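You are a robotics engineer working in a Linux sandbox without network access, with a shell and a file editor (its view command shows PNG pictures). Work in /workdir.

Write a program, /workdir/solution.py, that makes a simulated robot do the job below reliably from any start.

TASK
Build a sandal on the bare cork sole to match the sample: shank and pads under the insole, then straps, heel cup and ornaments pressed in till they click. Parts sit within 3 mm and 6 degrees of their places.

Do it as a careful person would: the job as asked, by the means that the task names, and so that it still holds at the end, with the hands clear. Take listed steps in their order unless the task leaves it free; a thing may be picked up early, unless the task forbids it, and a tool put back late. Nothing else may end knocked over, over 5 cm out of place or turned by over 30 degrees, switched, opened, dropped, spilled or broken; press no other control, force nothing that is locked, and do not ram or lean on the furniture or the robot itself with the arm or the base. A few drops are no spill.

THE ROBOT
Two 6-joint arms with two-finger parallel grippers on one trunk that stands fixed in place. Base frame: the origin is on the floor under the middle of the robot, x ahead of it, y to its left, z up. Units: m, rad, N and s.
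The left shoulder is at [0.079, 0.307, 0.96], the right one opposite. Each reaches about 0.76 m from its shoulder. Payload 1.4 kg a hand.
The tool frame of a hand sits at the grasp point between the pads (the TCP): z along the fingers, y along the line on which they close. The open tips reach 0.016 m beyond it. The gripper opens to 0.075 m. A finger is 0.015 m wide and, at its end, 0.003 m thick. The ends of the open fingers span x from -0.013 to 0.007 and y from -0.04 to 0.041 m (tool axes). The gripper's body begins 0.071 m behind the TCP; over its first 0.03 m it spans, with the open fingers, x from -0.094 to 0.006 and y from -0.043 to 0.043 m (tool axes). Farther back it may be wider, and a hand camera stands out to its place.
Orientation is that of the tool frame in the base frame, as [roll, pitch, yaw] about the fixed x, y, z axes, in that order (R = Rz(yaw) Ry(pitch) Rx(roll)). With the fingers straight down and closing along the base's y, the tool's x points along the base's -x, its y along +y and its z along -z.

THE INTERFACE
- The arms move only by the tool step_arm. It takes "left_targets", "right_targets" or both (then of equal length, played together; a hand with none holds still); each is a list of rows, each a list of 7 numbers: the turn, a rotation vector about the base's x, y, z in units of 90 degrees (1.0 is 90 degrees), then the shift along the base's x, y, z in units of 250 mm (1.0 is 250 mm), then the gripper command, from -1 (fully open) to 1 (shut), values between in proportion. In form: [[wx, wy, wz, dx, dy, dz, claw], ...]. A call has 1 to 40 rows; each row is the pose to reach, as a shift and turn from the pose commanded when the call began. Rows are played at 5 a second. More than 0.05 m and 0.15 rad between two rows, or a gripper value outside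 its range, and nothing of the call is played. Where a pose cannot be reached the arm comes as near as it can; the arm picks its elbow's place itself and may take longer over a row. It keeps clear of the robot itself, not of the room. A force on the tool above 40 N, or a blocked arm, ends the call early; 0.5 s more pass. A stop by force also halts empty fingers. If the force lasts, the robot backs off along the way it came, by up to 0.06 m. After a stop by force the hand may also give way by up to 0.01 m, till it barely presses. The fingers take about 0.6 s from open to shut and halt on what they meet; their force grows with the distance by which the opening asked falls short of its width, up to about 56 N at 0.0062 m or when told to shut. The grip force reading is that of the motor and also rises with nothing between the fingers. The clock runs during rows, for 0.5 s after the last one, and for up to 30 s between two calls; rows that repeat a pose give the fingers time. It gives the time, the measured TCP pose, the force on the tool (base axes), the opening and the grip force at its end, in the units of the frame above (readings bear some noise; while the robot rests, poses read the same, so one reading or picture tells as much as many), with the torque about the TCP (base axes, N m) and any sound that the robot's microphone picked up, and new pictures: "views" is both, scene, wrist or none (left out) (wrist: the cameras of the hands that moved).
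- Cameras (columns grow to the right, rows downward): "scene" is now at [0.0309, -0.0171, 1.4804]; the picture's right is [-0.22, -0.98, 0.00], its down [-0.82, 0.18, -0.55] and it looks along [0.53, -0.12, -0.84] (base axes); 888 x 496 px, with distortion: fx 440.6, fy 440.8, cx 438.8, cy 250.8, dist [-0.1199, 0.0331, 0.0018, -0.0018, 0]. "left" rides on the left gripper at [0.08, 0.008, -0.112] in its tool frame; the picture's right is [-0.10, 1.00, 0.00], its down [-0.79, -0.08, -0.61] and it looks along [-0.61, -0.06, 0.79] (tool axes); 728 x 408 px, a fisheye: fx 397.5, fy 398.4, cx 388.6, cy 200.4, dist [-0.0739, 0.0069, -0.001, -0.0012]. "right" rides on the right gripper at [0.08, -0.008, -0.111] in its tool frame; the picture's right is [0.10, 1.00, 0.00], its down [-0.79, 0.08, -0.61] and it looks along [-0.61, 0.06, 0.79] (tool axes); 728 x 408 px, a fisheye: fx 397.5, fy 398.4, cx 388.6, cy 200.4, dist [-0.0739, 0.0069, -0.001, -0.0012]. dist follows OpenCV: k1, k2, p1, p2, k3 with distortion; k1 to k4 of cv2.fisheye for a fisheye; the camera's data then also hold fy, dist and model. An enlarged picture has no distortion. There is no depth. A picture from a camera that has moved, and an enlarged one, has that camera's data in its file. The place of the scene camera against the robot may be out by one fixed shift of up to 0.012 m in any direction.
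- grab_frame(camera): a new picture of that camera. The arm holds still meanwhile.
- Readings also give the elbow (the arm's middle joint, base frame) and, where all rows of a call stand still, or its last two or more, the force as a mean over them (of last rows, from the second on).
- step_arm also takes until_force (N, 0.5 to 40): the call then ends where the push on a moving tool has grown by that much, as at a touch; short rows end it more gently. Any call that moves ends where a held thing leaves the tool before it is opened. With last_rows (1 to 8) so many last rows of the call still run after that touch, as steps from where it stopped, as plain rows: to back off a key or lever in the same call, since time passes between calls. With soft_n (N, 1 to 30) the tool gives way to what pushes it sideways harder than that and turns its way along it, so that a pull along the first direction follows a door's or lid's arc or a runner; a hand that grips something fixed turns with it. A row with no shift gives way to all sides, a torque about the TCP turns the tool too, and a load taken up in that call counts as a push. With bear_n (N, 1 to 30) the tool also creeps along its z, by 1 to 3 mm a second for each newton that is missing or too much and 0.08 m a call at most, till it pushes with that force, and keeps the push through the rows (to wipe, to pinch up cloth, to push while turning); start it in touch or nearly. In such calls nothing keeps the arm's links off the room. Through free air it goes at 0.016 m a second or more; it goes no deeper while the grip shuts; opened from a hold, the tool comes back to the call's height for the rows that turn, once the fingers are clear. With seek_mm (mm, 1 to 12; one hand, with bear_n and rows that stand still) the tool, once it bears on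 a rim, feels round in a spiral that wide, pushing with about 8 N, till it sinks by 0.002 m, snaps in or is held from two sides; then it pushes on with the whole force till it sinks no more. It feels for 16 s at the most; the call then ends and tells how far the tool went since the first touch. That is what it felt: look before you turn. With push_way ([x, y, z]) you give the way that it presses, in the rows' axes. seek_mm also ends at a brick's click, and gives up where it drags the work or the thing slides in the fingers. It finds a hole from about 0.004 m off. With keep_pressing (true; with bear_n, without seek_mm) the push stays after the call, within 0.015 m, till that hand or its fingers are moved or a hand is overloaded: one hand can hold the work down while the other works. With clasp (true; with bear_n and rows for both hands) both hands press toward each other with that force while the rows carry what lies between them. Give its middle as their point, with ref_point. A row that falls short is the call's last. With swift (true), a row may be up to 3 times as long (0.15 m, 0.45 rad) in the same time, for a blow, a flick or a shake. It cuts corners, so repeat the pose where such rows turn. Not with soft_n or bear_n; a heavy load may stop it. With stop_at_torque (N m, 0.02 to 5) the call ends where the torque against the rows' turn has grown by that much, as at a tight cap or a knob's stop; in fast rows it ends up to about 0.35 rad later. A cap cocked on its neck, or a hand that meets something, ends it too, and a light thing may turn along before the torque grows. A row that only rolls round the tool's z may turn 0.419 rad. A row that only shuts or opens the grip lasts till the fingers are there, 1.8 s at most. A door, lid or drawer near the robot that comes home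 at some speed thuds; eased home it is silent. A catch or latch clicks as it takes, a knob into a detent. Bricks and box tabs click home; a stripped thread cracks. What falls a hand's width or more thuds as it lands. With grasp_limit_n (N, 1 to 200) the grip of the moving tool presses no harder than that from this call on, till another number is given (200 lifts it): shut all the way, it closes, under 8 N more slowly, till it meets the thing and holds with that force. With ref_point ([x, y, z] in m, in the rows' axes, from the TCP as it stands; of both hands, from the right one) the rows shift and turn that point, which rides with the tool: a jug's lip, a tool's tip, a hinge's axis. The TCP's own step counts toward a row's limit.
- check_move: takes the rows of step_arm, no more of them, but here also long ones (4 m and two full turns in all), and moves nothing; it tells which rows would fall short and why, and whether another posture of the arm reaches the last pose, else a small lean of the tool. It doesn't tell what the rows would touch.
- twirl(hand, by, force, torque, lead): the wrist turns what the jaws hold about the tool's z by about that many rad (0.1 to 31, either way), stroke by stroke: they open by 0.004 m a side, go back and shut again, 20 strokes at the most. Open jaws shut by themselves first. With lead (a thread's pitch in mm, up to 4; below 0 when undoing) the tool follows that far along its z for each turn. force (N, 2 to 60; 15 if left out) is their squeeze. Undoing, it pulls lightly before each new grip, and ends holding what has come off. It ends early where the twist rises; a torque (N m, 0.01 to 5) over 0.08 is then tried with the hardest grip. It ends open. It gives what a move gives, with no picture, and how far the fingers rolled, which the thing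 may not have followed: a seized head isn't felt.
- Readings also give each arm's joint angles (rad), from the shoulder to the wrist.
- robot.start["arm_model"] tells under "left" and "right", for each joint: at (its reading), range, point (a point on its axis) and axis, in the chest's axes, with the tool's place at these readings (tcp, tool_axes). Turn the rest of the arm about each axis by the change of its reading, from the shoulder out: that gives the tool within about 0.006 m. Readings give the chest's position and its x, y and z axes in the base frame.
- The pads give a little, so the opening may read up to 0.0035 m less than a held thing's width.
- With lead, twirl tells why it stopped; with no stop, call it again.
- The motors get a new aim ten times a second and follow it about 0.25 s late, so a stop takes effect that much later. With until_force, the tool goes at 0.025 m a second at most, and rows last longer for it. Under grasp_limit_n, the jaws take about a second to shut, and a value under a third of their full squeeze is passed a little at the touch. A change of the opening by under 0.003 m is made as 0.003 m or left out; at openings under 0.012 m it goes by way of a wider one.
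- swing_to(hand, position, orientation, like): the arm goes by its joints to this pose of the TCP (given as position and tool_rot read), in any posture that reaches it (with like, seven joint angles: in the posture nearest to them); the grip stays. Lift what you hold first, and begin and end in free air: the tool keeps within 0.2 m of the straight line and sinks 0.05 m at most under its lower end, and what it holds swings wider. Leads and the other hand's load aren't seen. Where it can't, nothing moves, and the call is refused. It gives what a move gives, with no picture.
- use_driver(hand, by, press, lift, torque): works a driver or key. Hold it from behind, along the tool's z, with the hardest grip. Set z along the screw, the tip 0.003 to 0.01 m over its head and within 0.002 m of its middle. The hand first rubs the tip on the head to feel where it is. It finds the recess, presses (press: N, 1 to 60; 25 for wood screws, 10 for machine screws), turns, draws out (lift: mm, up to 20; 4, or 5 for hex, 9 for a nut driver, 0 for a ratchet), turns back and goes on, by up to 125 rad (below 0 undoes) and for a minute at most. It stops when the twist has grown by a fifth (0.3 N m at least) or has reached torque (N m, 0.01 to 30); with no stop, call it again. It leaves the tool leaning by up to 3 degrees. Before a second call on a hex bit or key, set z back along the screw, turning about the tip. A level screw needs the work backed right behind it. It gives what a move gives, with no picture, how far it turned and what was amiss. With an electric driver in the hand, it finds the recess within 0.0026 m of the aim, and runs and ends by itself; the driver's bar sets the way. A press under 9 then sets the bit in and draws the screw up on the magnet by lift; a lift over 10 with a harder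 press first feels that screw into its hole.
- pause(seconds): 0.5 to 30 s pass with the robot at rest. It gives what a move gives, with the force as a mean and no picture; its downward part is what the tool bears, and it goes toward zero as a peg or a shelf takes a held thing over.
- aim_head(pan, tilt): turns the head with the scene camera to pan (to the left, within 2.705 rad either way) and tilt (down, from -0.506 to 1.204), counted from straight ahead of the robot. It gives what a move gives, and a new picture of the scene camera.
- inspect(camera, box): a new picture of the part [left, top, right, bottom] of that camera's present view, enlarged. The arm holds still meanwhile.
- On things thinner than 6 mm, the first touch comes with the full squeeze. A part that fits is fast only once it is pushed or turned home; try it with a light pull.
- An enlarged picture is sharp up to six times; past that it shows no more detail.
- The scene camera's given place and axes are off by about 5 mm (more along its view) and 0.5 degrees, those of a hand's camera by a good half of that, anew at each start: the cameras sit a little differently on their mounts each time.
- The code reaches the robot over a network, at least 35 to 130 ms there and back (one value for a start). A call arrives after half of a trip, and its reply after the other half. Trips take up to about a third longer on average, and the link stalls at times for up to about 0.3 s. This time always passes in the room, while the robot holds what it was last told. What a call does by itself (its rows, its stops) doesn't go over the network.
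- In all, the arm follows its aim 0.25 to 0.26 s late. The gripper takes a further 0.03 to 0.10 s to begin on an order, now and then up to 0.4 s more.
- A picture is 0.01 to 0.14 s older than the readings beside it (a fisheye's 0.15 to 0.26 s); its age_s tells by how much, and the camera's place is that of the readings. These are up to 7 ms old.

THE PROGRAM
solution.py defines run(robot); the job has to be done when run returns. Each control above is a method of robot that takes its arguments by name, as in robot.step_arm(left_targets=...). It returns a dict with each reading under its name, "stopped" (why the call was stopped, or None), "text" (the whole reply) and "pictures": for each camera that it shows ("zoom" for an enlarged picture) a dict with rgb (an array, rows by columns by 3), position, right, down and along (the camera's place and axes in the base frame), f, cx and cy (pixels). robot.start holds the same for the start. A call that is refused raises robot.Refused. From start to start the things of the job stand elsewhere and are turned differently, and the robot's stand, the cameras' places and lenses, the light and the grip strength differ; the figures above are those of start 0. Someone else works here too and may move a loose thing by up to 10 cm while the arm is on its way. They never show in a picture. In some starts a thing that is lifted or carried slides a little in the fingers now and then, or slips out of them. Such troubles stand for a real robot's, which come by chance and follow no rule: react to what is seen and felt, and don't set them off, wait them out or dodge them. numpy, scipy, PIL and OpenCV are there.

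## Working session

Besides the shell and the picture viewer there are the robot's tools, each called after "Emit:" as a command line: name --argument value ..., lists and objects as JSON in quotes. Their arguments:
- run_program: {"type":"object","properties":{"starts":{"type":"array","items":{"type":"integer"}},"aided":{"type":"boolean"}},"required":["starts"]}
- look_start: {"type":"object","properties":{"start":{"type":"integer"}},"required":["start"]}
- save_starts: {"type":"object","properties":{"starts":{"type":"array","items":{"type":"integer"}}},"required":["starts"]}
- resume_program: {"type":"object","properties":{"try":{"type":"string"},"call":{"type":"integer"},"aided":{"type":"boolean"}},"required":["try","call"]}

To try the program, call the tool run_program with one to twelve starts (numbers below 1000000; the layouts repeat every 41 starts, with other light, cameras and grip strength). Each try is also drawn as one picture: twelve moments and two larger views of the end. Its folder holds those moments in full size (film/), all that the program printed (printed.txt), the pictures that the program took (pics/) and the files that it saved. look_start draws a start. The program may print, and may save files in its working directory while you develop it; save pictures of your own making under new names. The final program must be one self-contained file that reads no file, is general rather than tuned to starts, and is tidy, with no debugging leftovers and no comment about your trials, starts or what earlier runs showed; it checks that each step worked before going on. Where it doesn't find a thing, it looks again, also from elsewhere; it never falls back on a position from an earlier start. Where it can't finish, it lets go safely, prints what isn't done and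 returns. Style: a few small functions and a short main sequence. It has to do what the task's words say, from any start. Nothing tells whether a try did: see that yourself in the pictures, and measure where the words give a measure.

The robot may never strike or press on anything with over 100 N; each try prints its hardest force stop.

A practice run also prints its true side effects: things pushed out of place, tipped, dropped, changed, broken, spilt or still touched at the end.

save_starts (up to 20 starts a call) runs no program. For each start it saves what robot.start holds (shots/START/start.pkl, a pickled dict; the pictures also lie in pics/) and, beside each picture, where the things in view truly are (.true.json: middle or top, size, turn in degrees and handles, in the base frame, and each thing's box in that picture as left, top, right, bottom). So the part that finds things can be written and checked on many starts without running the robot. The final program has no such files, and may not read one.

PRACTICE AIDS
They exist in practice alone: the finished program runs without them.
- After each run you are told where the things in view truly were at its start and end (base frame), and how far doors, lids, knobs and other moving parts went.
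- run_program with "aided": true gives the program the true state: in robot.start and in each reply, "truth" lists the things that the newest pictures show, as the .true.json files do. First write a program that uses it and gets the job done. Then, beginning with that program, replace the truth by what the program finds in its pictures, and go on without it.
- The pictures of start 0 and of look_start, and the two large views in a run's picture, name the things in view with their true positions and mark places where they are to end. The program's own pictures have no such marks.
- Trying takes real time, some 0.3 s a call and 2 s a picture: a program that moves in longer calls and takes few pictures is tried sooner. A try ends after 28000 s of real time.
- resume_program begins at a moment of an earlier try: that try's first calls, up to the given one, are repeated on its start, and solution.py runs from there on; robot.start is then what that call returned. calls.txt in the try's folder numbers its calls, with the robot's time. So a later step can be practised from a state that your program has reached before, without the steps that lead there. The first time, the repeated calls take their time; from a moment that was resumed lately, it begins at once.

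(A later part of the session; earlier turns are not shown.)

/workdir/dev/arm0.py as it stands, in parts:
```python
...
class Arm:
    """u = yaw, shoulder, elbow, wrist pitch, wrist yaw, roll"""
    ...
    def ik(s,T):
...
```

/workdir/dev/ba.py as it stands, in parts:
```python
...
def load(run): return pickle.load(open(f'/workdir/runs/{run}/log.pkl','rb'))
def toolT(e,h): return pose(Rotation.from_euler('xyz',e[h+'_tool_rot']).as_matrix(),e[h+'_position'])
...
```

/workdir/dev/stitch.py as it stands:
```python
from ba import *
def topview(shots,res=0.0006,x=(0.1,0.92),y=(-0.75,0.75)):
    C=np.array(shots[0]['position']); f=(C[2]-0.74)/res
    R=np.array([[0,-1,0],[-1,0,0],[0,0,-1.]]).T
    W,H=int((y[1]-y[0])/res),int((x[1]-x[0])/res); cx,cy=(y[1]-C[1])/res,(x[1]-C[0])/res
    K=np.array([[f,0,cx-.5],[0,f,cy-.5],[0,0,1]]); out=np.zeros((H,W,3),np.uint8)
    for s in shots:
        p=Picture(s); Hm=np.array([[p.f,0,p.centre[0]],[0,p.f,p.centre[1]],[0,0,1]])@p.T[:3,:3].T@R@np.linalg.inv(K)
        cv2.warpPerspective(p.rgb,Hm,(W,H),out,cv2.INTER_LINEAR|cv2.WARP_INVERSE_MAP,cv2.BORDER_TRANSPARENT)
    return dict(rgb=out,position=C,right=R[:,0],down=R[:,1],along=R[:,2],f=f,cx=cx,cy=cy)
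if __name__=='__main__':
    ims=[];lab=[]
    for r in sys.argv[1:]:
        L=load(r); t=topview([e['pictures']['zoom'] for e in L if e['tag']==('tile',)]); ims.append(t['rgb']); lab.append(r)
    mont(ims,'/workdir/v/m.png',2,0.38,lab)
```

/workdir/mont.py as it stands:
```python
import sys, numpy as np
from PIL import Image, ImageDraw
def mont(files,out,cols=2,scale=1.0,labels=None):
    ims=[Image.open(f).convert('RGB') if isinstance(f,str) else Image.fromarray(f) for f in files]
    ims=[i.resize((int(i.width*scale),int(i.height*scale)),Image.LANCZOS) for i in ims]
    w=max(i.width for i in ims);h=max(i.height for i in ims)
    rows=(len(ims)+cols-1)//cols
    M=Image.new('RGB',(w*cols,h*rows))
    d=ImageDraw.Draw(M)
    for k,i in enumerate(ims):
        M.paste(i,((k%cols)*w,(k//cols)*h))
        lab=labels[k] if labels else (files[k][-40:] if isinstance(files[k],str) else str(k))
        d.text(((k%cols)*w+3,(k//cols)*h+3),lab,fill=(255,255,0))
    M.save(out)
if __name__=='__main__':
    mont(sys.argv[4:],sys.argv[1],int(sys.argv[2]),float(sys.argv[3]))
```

```bash
cd /workdir/dev; python3 - <<'EOF'
from ba import *
from arm0 import Arm
np.set_printoptions(precision=1,suppress=True,linewidth=200)
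L=load('006_start1'); A={h:Arm(None,h) for h in('left','right')}
prev=None; h='right'
for e in L[20:100]:
    if e['tag'] and e['tag'][0]=='q':
        uc=e['tag'][1][h]-[0,0,0,0,1.571+0.012*0,0]; uc[4]*=1; u=A[h].ik(toolT(e,h))[0]
        if prev is not None: print(e['n'],len(e['args'][h+'_targets']),'dcmd',((uc-prev[0])*1e3).round(1),'du',((u-prev[1])*1e3).round(1),'lag',((uc-u)*1e3).round(1))
        prev=uc,u
import pickle
for s in range(0,30,3):
    st=pickle.load(open(f'/workdir/shots/{s}/start.pkl','rb')); print(st['chest position'],st['left_position'],st['right_position'],st['head pan, tilt'])
EOF
```

```text
22 1 dcmd [6. 0. 0. 0. 0. 0.] du [ 2.6  0.1  0.8 -0.7 -0.2  0.6] lag [  0.2   6.6  -3.4  -4.2 367.3   0.4]
23 1 dcmd [6. 0. 0. 0. 0. 0.] du [ 2.4 -0.2  0.3 -1.   1.6  0.2] lag [  3.8   6.8  -3.7  -3.2 365.6   0.2]
24 1 dcmd [6. 0. 0. 0. 0. 0.] du [ 1.9  0.2 -0.2  0.2 -0.3  0.9] lag [  7.8   6.6  -3.5  -3.4 365.9  -0.7]
25 1 dcmd [6. 0. 0. 0. 0. 0.] du [ 7.3 -0.2  0.3 -0.  -0.1  0.3] lag [  6.6   6.8  -3.8  -3.4 366.   -0.9]
26 1 dcmd [6. 0. 0. 0. 0. 0.] du [ 7.4  0.4 -0.5  0.2 -0.1  0.4] lag [  5.2   6.5  -3.3  -3.6 366.2  -1.3]
27 1 dcmd [6. 0. 0. 0. 0. 0.] du [ 3.8 -0.  -0.8  0.8  0.1 -0.2] lag [  7.4   6.5  -2.4  -4.4 366.1  -1.1]
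28 1 dcmd [0. 6. 0. 0. 0. 0.] du [ 2.3  2.1 -1.  -4.9  0.7 -1.3] lag [  5.1  10.3  -1.4   0.4 365.4   0.2]
29 1 dcmd [0. 6. 0. 0. 0. 0.] du [ 0.4  2.1  3.1 -1.5 -0.6  1.1] lag [  4.7  14.3  -4.5   2.  366.   -0.8]
30 1 dcmd [0. 6. 0. 0. 0. 0.] du [ 0.9  8.4 -0.8  0.6 -0.5 -1.3] lag [  3.7  11.9  -3.7   1.4 366.5   0.5]
31 1 dcmd [0. 6. 0. 0. 0. 0.] du [-0.2  4.7 -1.7  1.8 -0.6  2.5] lag [  3.9  13.2  -2.1  -0.5 367.1  -2. ]
32 1 dcmd [0. 6. 0. 0. 0. 0.] du [-0.9  5.3  2.9 -2.8  0.5 -1.7] lag [  4.8  13.8  -4.9   2.3 366.6  -0.3]
33 1 dcmd [0. 6. 0. 0. 0. 0.] du [ 0.3  6.4 -0.4 -0.9  1.  -0.6] lag [  4.5  13.5  -4.6   3.2 365.7   0.3]
34 1 dcmd [ 0. -6.  0.  0.  0.  0.] du [ 0.2  1.  -0.8  3.6 -0.8  1.6] lag [  4.3   6.5  -3.8  -0.4 366.5  -1.3]
35 1 dcmd [ 0. -6.  0.  0.  0.  0.] du [-0.5 -0.8  0.5 -0.8 -0.  -1.5] lag [  4.8   1.3  -4.3   0.4 366.5   0.1]
36 1 dcmd [ 0. -6.  0.  0.  0.  0.] du [ 0.8 -0.3 -0.8  1.1  0.1 -0.4] lag [  4.   -4.4  -3.5  -0.7 366.3   0.6]
37 1 dcmd [ 0. -6.  0.  0.  0.  0.] du [-0.6 -1.  -0.8 -2.5 -0.5  0.7] lag [  4.6  -9.4  -2.7   1.8 366.8  -0.2]
38 1 dcmd [ 0. -6.  0.  0.  0.  0.] du [ 0.9 -3.3  2.3 -1.  -0.3  0.4] lag [  3.8 -12.1  -4.9   2.9 367.1  -0.6]
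39 1 dcmd [ 0. -6.  0.  0.  0.  0.] du [-0.6 -1.  -3.1  3.1 -0.2 -0.8] lag [  4.4 -17.1  -1.8  -0.2 367.3   0.1]
40 1 dcmd [ 0. -6.  0.  0.  0.  0.] du [ 2.3 -9.8 -0.7  1.1 -1.5  1.4] lag [  2.1 -13.3  -1.1  -1.3 368.9  -1.3]
41 1 dcmd [ 0. -6.  0.  0.  0.  0.] du [-2.  -6.7  5.  -4.2  2.5 -2.9] lag [  4.  -12.6  -6.1   2.8 366.4   1.6]
42 1 dcmd [ 0. -6.  0.  0.  0.  0.] du [ 0.2 -3.1 -4.   6.5 -1.2  1.9] lag [  3.8 -15.6  -2.1  -3.7 367.6  -0.3]
43 1 dcmd [ 0. -6.  0.  0.  0.  0.] du [ 1.6 -3.9 -1.9  1.  -1.7  0.6] lag [  2.2 -17.7  -0.2  -4.7 369.3  -0.9]
44 1 dcmd [ 0. -6.  0.  0.  0.  0.] du [ -0.2 -10.6   2.   -4.2   0.8  -0.8] lag [  2.4 -13.   -2.2  -0.5 368.5  -0.2]
45 1 dcmd [ 0. -6.  0.  0.  0.  0.] du [-0.3 -2.3 -1.4  2.  -1.1  0.3] lag [  2.8 -16.7  -0.8  -2.5 369.6  -0.4]
46 1 dcmd [0. 6. 0. 0. 0. 0.] du [-0.4 -0.9  1.4 -1.5  1.9 -0.6] lag [  3.2  -9.8  -2.1  -1.  367.7   0.1]
47 1 dcmd [0. 6. 0. 0. 0. 0.] du [ 1.4  0.7 -0.3  0.5 -1.9  0.6] lag [  1.8  -4.5  -1.9  -1.6 369.6  -0.4]
48 1 dcmd [0. 6. 0. 0. 0. 0.] du [-0.2  0.1  0.7 -0.9  0.1 -0.2] lag [  2.    1.4  -2.6  -0.7 369.6  -0.2]
49 1 dcmd [0. 6. 0. 0. 0. 0.] du [-0.1  0.4 -0.2 -0.3  0.  -0.1] lag [  2.1   7.   -2.4  -0.5 369.5  -0.1]
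50 1 dcmd [0. 6. 0. 0. 0. 0.] du [ 0.7  1.9 -1.1  2.1 -1.2  1.2] lag [  1.4  11.1  -1.3  -2.5 370.7  -1.3]
51 1 dcmd [0. 6. 0. 0. 0. 0.] du [-0.7  2.3  0.1 -0.9  1.5 -1.3] lag [  2.1  14.8  -1.5  -1.6 369.2  -0. ]
52 1 dcmd [0. 0. 6. 0. 0. 0.] du [-1.3  5.9 -0.2  1.6  1.2 -0.7] lag [  3.4   8.9   4.7  -3.2 368.    0.7]
53 1 dcmd [0. 0. 6. 0. 0. 0.] du [ 0.6 -0.9  6.8 -3.  -1.1  1. ] lag [  2.8   9.8   3.9  -0.2 369.1  -0.3]
54 1 dcmd [0. 0. 6. 0. 0. 0.] du [ 1.2  1.5  1.8  0.2 -0.4 -0.1] lag [  1.6   8.3   8.1  -0.4 369.4  -0.3]
55 1 dcmd [0. 0. 6. 0. 0. 0.] du [-0.2  0.3  5.1  1.4  0.   1. ] lag [  1.8   8.    8.9  -1.8 369.4  -1.3]
56 1 dcmd [0. 0. 6. 0. 0. 0.] du [ 0.1  0.1  6.9 -1.5  0.2 -0.7] lag [  1.7   7.9   8.   -0.3 369.2  -0.6]
57 1 dcmd [0. 0. 6. 0. 0. 0.] du [ 0.2  0.1  5.7  2.2 -0.1  0.5] lag [  1.5   7.8   8.3  -2.5 369.4  -1.1]
58 1 dcmd [ 0.  0. -6.  0.  0.  0.] du [-0.1 -0.3  1.1  1.1 -1.3  0.2] lag [  1.6   8.2   1.2  -3.6 370.7  -1.3]
59 1 dcmd [ 0.  0. -6.  0.  0.  0.] du [ 0.7 -1.   1.8 -3.4  0.7  0.2] lag [  0.9   9.1  -6.6  -0.1 370.   -1.5]
60 1 dcmd [ 0.  0. -6.  0.  0.  0.] du [-0.6  3.6 -9.6  4.1  1.5 -0.9] lag [  1.5   5.5  -2.9  -4.2 368.5  -0.6]
61 1 dcmd [ 0.  0. -6.  0.  0.  0.] du [-0.1 -0.1  0.6 -2.3 -0.9 -0.4] lag [  1.6   5.6  -9.5  -1.9 369.3  -0.2]
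62 1 dcmd [ 0.  0. -6.  0.  0.  0.] du [ 0.1 -0.  -3.   1.  -0.4  0.7] lag [  1.4   5.6 -12.5  -2.9 369.7  -0.9]
63 1 dcmd [ 0.  0. -6.  0.  0.  0.] du [  0.7  -0.5 -12.   -1.   -0.    0.2] lag [  0.7   6.2  -6.5  -1.9 369.7  -1.1]
64 1 dcmd [ 0.  0. -6.  0.  0.  0.] du [ 0.8  0.6 -2.2  0.9 -3.   0.6] lag [ -0.1   5.6 -10.3  -2.8 372.7  -1.7]
65 1 dcmd [ 0.  0. -6.  0.  0.  0.] du [-3.   0.1 -7.8  0.5  3.  -0.4] lag [  3.    5.5  -8.4  -3.3 369.7  -1.3]
66 1 dcmd [ 0.  0. -6.  0.  0.  0.] du [ 0.8  0.  -4.9 -0.  -1.6 -0.2] lag [  2.2   5.5  -9.5  -3.3 371.3  -1.1]
67 1 dcmd [ 0.  0. -6.  0.  0.  0.] du [  0.4  -0.2 -13.8   2.6   0.1  -0. ] lag [  1.8   5.6  -1.7  -5.9 371.2  -1.1]
68 1 dcmd [ 0.  0. -6.  0.  0.  0.] du [ 0.3  1.2 -2.5  1.4 -0.1  0.3] lag [  1.5   4.4  -5.2  -7.3 371.4  -1.4]
69 1 dcmd [ 0.  0. -6.  0.  0.  0.] du [-0.4 -0.  -1.5 -1.1  0.7 -0. ] lag [  1.9   4.4  -9.6  -6.2 370.7  -1.4]
70 1 dcmd [0. 0. 6. 0. 0. 0.] du [ 1.4 -0.8  2.1 -5.1 -1.4  0.5] lag [  0.6   5.2  -5.7  -1.1 372.   -1.9]
71 1 dcmd [0. 0. 6. 0. 0. 0.] du [-1.7  0.1 -0.  -1.3  2.4 -1.8] lag [  2.3   5.1   0.3   0.3 369.6  -0.1]
72 1 dcmd [0. 0. 6. 0. 0. 0.] du [ 1.9 -0.5  2.8 -1.3 -1.8  0.1] lag [  0.3   5.6   3.6   1.6 371.4  -0.2]
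73 1 dcmd [0. 0. 6. 0. 0. 0.] du [-2.  -0.1 -0.1  2.8  1.7 -0.4] lag [  2.4   5.7   9.7  -1.2 369.7   0.2]
74 1 dcmd [0. 0. 6. 0. 0. 0.] du [-0.4 -0.8 12.3 -0.4 -1.8  0.8] lag [  2.8   6.5   3.4  -0.8 371.4  -0.6]
75 1 dcmd [0. 0. 6. 0. 0. 0.] du [ 2.4 -0.2  3.2 -0.8  0.2 -0.1] lag [  0.4   6.7   6.1   0.1 371.2  -0.5]
76 1 dcmd [ 0.  0.  0. 12.  0.  0.] du [-0.2  2.4  5.6  3.9  1.2  0.2] lag [  0.6   4.4   0.6   8.1 370.1  -0.7]
77 1 dcmd [ 0.  0.  0. 12.  0.  0.] du [-0.8 -0.8 -0.4  9.   0.3 -1.1] lag [  1.3   5.1   1.   11.1 369.7   0.4]
78 1 dcmd [ 0.  0.  0. 12.  0.  0.] du [-1.5  0.1  0.7 17.5  1.9 -1.1] lag [  2.9   5.1   0.3   5.6 367.8   1.6]
79 1 dcmd [ 0.  0.  0. 12.  0.  0.] du [ 0.5  0.2 -0.1  6.3 -1.5  1.6] lag [  2.4   4.8   0.4  11.3 369.4   0. ]
80 1 dcmd [ 0.  0.  0. 12.  0.  0.] du [-0.7  0.2 -0.4 13.8 -0.1 -0.3] lag [  3.1   4.6   0.8   9.5 369.5   0.3]
81 1 dcmd [ 0.  0.  0. 12.  0.  0.] du [-1.5  0.5  0.1 16.7  1.5  0.4] lag [  4.6   4.1   0.7   4.8 367.9  -0.1]
82 1 dcmd [  0.   0.   0. -12.   0.   0.] du [ 1.2 -0.6  0.  -2.3 -1.1 -1.1] lag [  3.3   4.7   0.6  -4.9 369.    1. ]
83 1 dcmd [  0.   0.   0. -12.   0.   0.] du [ 1.4  0.6  0.3 -9.1  0.7  1. ] lag [  1.9   4.2   0.3  -7.8 368.4   0.1]
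84 1 dcmd [  0.   0.   0. -12.   0.   0.] du [-3.  -0.8  0.2 -7.4  0.2 -0.4] lag [  4.9   4.9   0.1 -12.3 368.2   0.4]
85 1 dcmd [  0.   0.   0. -12.   0.   0.] du [  3.6   0.5   0.6 -15.9  -1.9   0.9] lag [  1.4   4.5  -0.4  -8.5 370.1  -0.4]
86 1 dcmd [  0.   0.   0. -12.   0.   0.] du [-1.6 -0.4  0.9 -7.4  0.1  1. ] lag [  3.    4.9  -1.4 -13.1 370.   -1.4]
87 1 dcmd [  0.   0.   0. -12.   0.   0.] du [  2.5  -0.9  -0.  -12.3  -0.8  -0. ] lag [  0.5   5.8  -1.3 -12.8 370.8  -1.4]
88 1 dcmd [  0.   0.   0. -12.   0.   0.] du [ -0.8   1.5  -1.1 -16.5   0.3  -0.7] lag [  1.3   4.3  -0.2  -8.4 370.5  -0.7]
89 1 dcmd [  0.   0.   0. -12.   0.   0.] du [-1.2  0.1 -0.1 -6.7  2.  -0.5] lag [  2.5   4.1  -0.1 -13.7 368.5  -0.1]
90 1 dcmd [  0.   0.   0. -12.   0.   0.] du [  1.5   0.5  -1.2 -12.1  -1.8  -0.2] lag [  0.9   3.7   1.  -13.6 370.3   0. ]
91 1 dcmd [  0.   0.   0. -12.   0.   0.] du [  0.9  -1.3   1.8 -18.   -1.7   2.8] lag [  0.    4.9  -0.7  -7.7 371.9  -2.7]
92 1 dcmd [  0.   0.   0. -12.   0.   0.] du [-2.2  0.5 -2.2 -1.2  3.6 -1.7] lag [  2.3   4.5   1.5 -18.5 368.3  -1. ]
93 1 dcmd [  0.   0.   0. -12.   0.   0.] du [  1.8  -0.2   1.7 -23.3  -2.3   0.6] lag [  0.4   4.7  -0.3  -7.2 370.6  -1.7]
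94 1 dcmd [ 0.  0.  0. 12.  0.  0.] du [-1.6  0.6 -0.9  1.9  1.5 -1. ] lag [  2.    4.1   0.6   3.  369.1  -0.6]
95 1 dcmd [ 0.  0.  0. 12.  0.  0.] du [ 0.5 -0.9  2.4  4.2  0.1 -0.1] lag [  1.5   5.   -1.8  10.7 368.9  -0.5]
96 1 dcmd [ 0.  0.  0. 12.  0.  0.] du [ 1.3  0.3 -0.3  6.3 -1.1  0.7] lag [  0.2   4.7  -1.5  16.5 370.   -1.2]
97 1 dcmd [ 0.  0.  0. 12.  0.  0.] du [-0.7  0.5 -1.6 16.3 -0.8 -0.2] lag [  0.9   4.2   0.1  12.2 370.8  -1. ]
98 1 dcmd [ 0.  0.  0. 12.  0.  0.] du [ 0.8 -0.   1.  21.1 -0.8  0.6] lag [  0.1   4.2  -0.9   3.1 371.6  -1.5]
99 1 dcmd [ 0.  0.  0. 12.  0.  0.] du [-1.9 -0.7 -0.2  9.8  2.7 -1.9] lag [  2.    4.9  -0.6   5.3 368.9   0.3]
100 1 dcmd [ 0.  0.  0.  0. 12.  0.] du [  1.3   0.9  -1.    0.8 -10.5   1.3] lag [  0.6   3.9   0.4   4.5 391.4  -1. ]
[0.0, 0.0001, 0.9602] [0.2931, 0.4134, 0.9625] [0.321, -0.232, 1.0296] [-0.218, 0.991]
[-0.0001, -0.0001, 0.96] [0.306, 0.2445, 0.9653] [0.2636, -0.0666, 0.9662] [0.089, 1.026]
[0.0, 0.0002, 0.9601] [0.2994, 0.2593, 0.9648] [0.2942, -0.4131, 0.9828] [0.133, 1.07]
[-0.0001, 0.0001, 0.9601] [0.3321, 0.2125, 0.966] [0.3199, -0.092, 0.9658] [0.141, 0.857]
[0.0001, 0.0001, 0.9598] [0.2712, 0.0225, 0.9672] [0.3338, -0.262, 0.9666] [-0.384, 1.182]
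[0.0, -0.0002, 0.9599] [0.267, 0.0613, 0.9658] [0.3499, -0.2452, 0.9653] [0.168, 1.152]
[0.0, -0.0001, 0.96] [0.2855, 0.1749, 1.0222] [0.3153, -0.1128, 0.9657] [-0.216, 1.148]
[-0.0001, 0.0002, 0.9598] [0.3105, 0.1177, 0.9656] [0.3074, -0.1283, 0.9651] [-0.101, 1.124]
[-0.0001, -0.0001, 0.96] [0.2628, 0.0717, 0.9938] [0.3321, -0.2122, 0.9957] [-0.188, 1.086]
[-0.0002, -0.0001, 0.9601] [0.2212, 0.5086, 1.0114] [0.2952, -0.4115, 0.987] [0.04, 0.915]
```

```bash
cd /workdir/dev; python3 stitch.py 011_start0 011_start2 011_start3 011_start5 011_start6 011_start8
```

```text
(no output)
```

View /workdir/v/m.png

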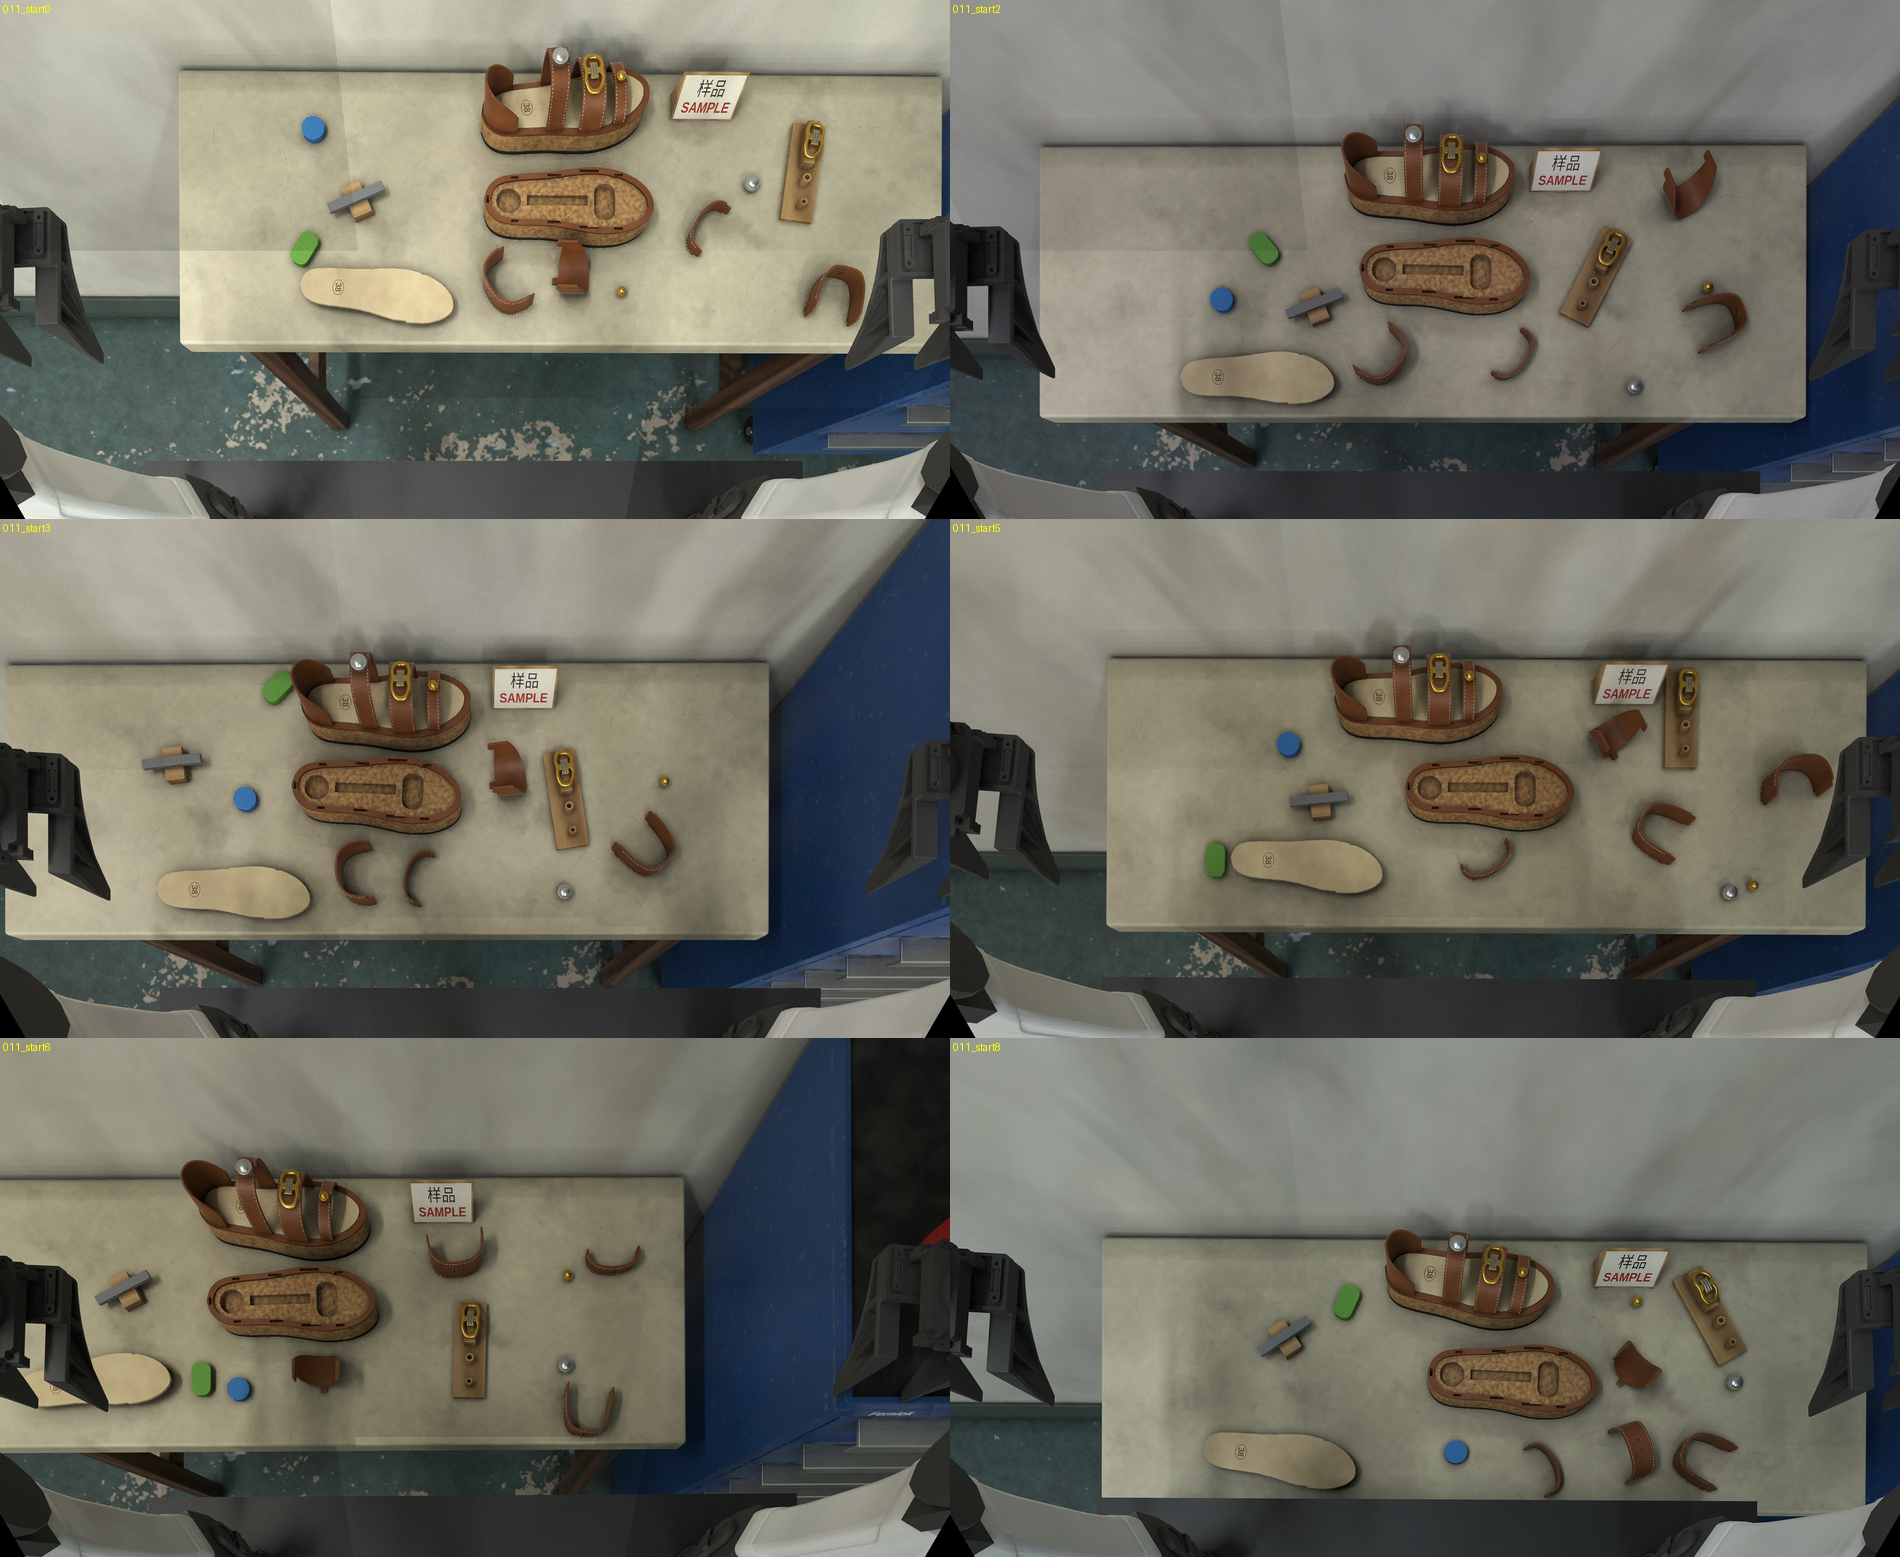

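```bash
cd /workdir/dev; python3 - <<'EOF'
from ba import *
from stitch import topview
L=load('011_start6'); 
for t in L[0]['truth']: print({k:t[k] for k in('name','centre','size','yaw','tilt')})
names=set()
for e in L:
    for t in e.get('truth',[]): names.add(t['name'])
print(names)
L=load('008_start1'); ims=[]
for e in L:
    if 'zoom' in e['pictures'] and e['tag'] and any(k in str(e['tag']) for k in('buckle','stand','shank','insole')): ims.append((e['n'],e['tag'],(255*(e['pictures']['zoom']['rgb']/255.)**.7).astype(np.uint8)))
print([(a,b) for a,b,c in ims])
t=topview([e['pictures']['zoom'] for e in load('011_start6') if e['tag']==('tile',)],res=0.0003,x=(0.3,0.72),y=(-0.1,0.15))
mont([c for a,b,c in ims][:11]+[cv2.resize(t['rgb'],None,fx=.52,fy=.52)],'/workdir/v/m.png',4,0.62,[str(a) for a,b,c in ims][:11]+['top'])
EOF
```

```text
{'name': 'cork sole', 'centre': [0.48, 0.275, 0.757], 'size': [0.098, 0.254, 0.034], 'yaw': -178.0, 'tilt': 0}
{'name': 'shoe shank', 'centre': [0.511, 0.541, 0.755], 'size': [0.014, 0.09, 0.006], 'yaw': -153.0, 'tilt': 0}
{'name': 'heel pad', 'centre': [0.357, 0.368, 0.744], 'size': [0.036, 0.036, 0.009], 'yaw': 175.0, 'tilt': 0}
{'name': 'forefoot pad', 'centre': [0.373, 0.425, 0.744], 'size': [0.052, 0.03, 0.009], 'yaw': -1.0, 'tilt': 0}
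{'name': 'leather insole', 'centre': [0.364, 0.585, 0.756], 'size': [0.079, 0.235, 0.004], 'yaw': -173.0, 'tilt': 0}
{'name': 'heel cup', 'centre': [0.381, 0.234, 0.763], 'size': [0.068, 0.047, 0.057], 'yaw': 89.0, 'tilt': 90}
{'name': 'toe strap', 'centre': [0.554, -0.221, 0.749], 'size': [0.083, 0.018, 0.036], 'yaw': -86.0, 'tilt': 90}
{'name': 'wide strap', 'centre': [0.559, 0.023, 0.757], 'size': [0.087, 0.034, 0.053], 'yaw': -83.0, 'tilt': 90}
{'name': 'instep strap', 'centre': [0.317, -0.178, 0.753], 'size': [0.073, 0.026, 0.076], 'yaw': -97.0, 'tilt': 90}
{'name': 'small dome stud', 'centre': [0.532, -0.15, 0.747], 'size': [0.014, 0.014, 0.014], 'yaw': 81.0, 'tilt': 0}
{'name': 'sandal buckle', 'centre': [0.455, 0.003, 0.762], 'size': [0.056, 0.029, 0.009], 'yaw': 178.0, 'tilt': 0}
{'name': 'large dome stud', 'centre': [0.391, -0.146, 0.747], 'size': [0.022, 0.022, 0.014], 'yaw': -155.0, 'tilt': 0}
{'name': 'vacuum flask', 'centre': [0.4, -0.52, 1.086], 'size': [0.076, 0.076, 0.253], 'yaw': 0.0, 'tilt': 0}
{'name': 'mug', 'centre': [0.36, -0.68, 1.007], 'size': [0.116, 0.078, 0.095], 'yaw': 150.0, 'tilt': 0}
{'name': 'ornament stand', 'centre': [0.417, 0.004, 0.749], 'size': [0.05, 0.15, 0.018], 'yaw': -92.0, 'tilt': 0}Traceback (most recent call last):
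  File "<stdin>", line 4, in <module>
KeyError: 'size'
```

View /workdir/v/m.png

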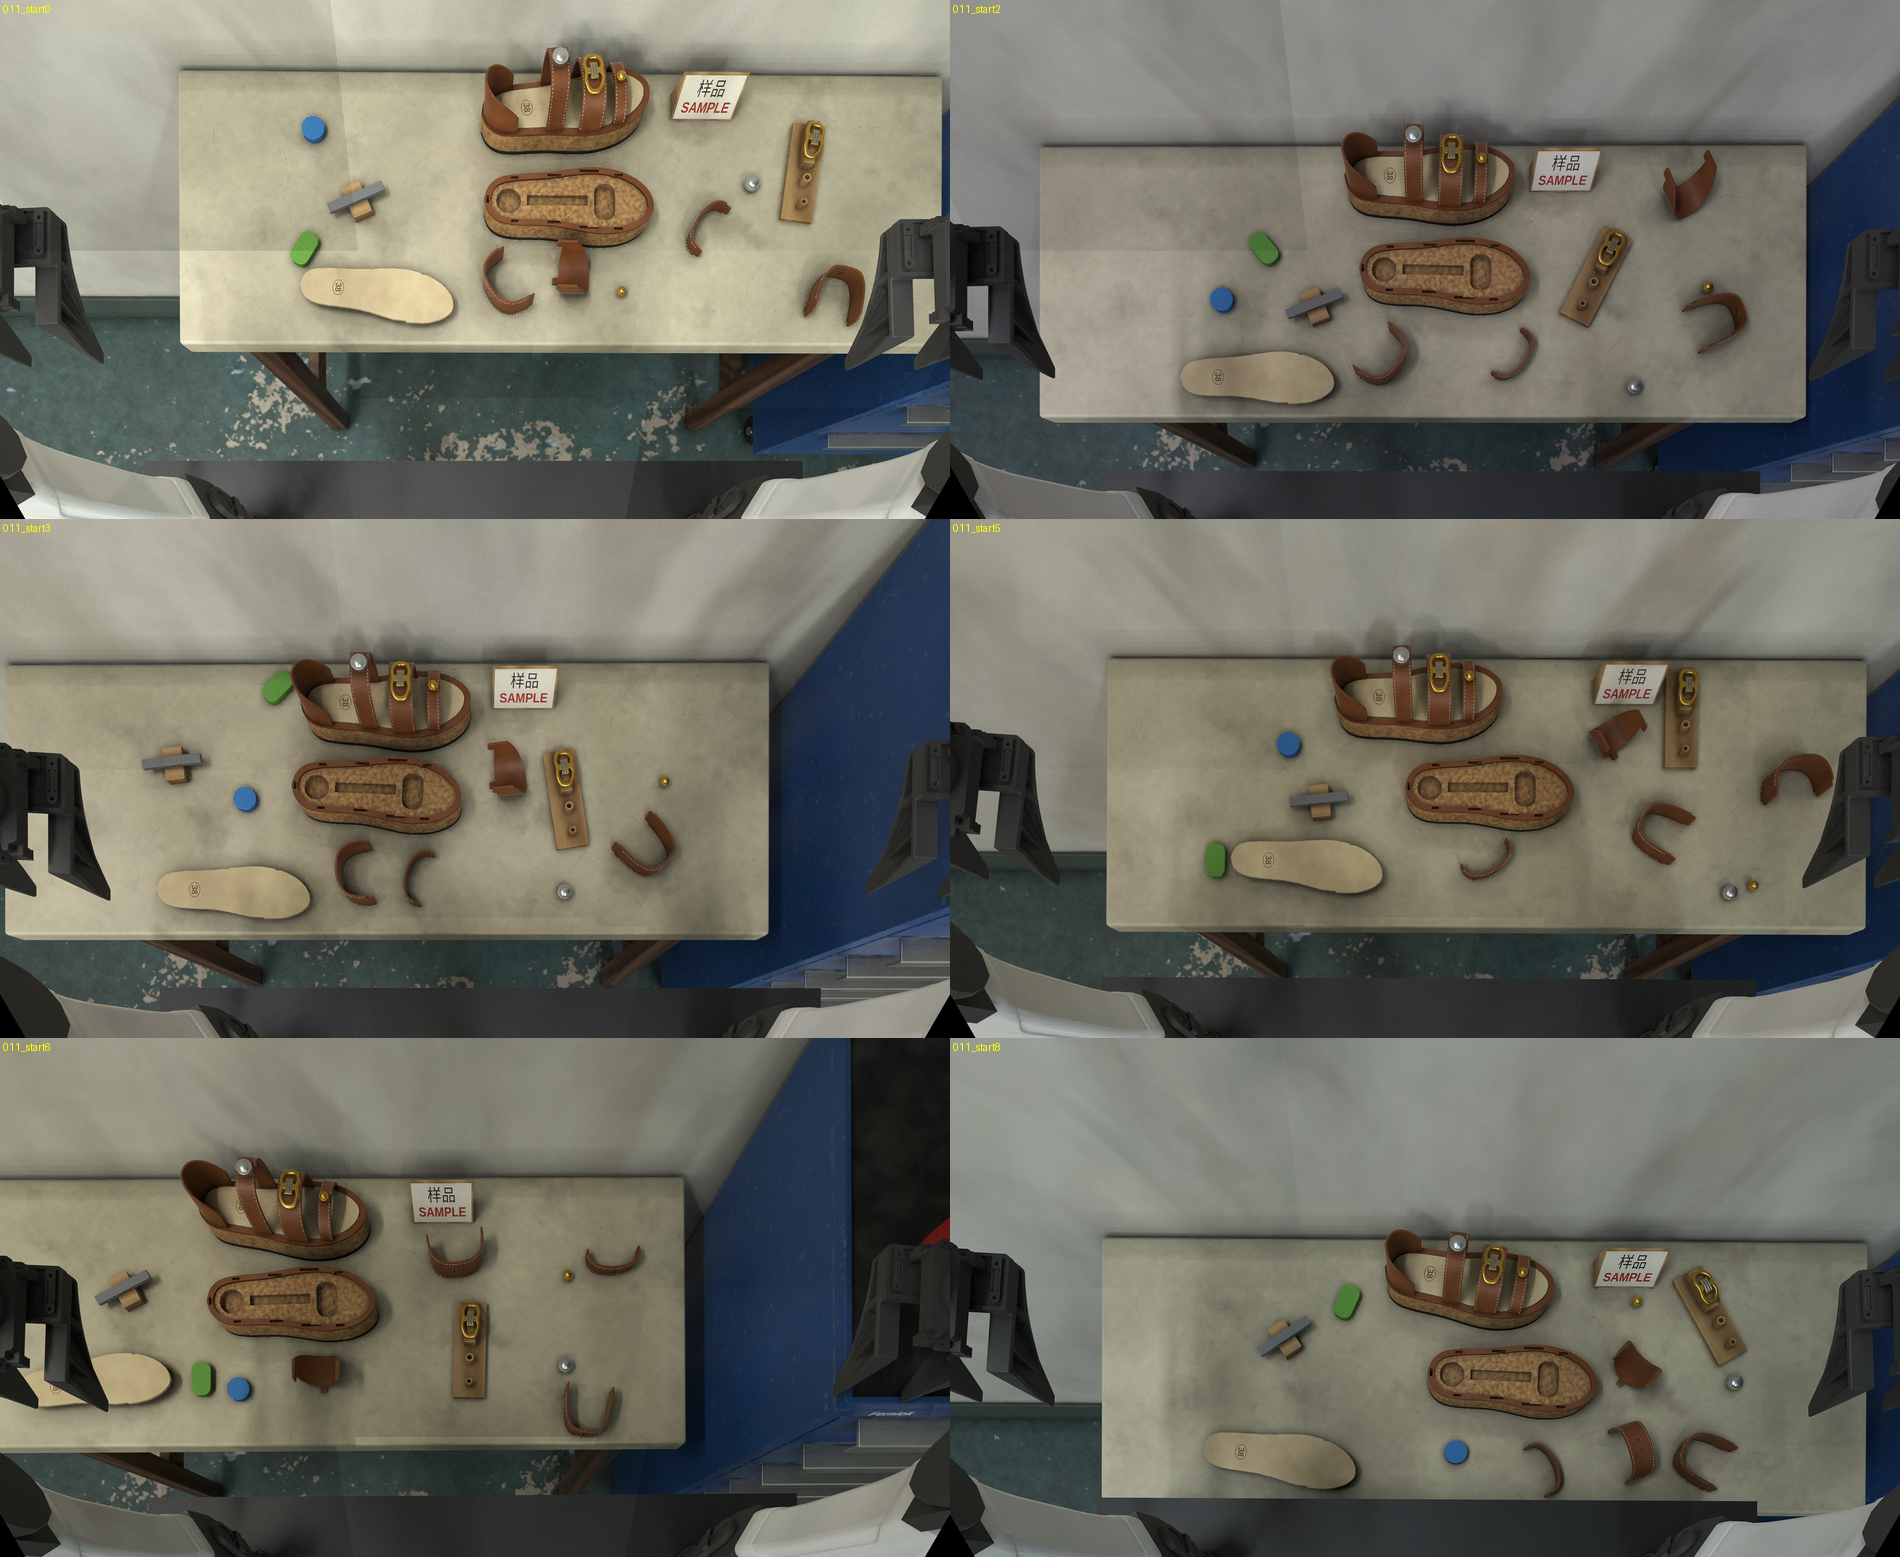

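```bash
cd /workdir/dev; python3 - <<'EOF'
from ba import *
from stitch import topview
L=load('011_start6'); 
seen={}
for e in L:
    for t in e.get('truth',[]): seen[t['name']]=t
for k,t in list(seen.items())[14:]: print(t)
L=load('008_start1'); ims=[]
for e in L:
    if 'zoom' in e['pictures'] and e['tag'] and any(k in str(e['tag']) for k in('buckle','stand')): ims.append((e['n'],e['tag'],(255*(e['pictures']['zoom']['rgb']/255.)**.7).astype(np.uint8)))
print([(a,b) for a,b,c in ims])
t=topview([e['pictures']['zoom'] for e in load('011_start6') if e['tag']==('tile',)],res=0.0004,x=(0.34,0.72),y=(-0.1,0.15))
mont([c for a,b,c in ims][:5]+[cv2.resize(t['rgb'],None,fx=.76,fy=.76)],'/workdir/v/m.png',3,0.7,[str(a) for a,b,c in ims][:5]+['top'])
EOF
```

```text
{'name': 'ornament stand', 'centre': [0.417, 0.004, 0.749], 'size': [0.05, 0.15, 0.018], 'yaw': -92.0, 'tilt': 0, 'foot_top_z': [0.74, 0.758]}
{'name': 'top tool chest drawer', 'centre': [0.367, -0.75, 0.872], 'handles': [[0.204, -0.75, 0.912]], 'moves': 'slides', 'axis': [-1.0, 0.0, 0.0], 'now': 0.0, 'shut_open': [0.0, 0.375]}
{'name': 'insole rest', 'centre': [0.364, 0.586, 0.747], 'size': [0.22, 0.03, 0.014], 'yaw': -83.0, 'tilt': 0, 'foot_top_z': [0.74, 0.754]}
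{'name': 'flask cup', 'centre': [0.222, -0.748, 1.008], 'size': [0.074, 0.072, 0.066], 'yaw': 136.0, 'tilt': 87, 'foot_top_z': [0.962, 1.055]}
[(110, ('zoom', 'sandal buckle', 'right')), (114, ('zoom', 'sandal buckle', 'right')), (118, ('zoom', 'sandal buckle', 'right')), (122, ('zoom', 'sandal buckle', 'right')), (127, ('zoom', 'sandal buckle', 'right')), (131, ('zoom', 'sandal buckle', 'right')), (135, ('zoom', 'sandal buckle', 'right')), (139, ('zoom', 'sandal buckle', 'right'))]
```

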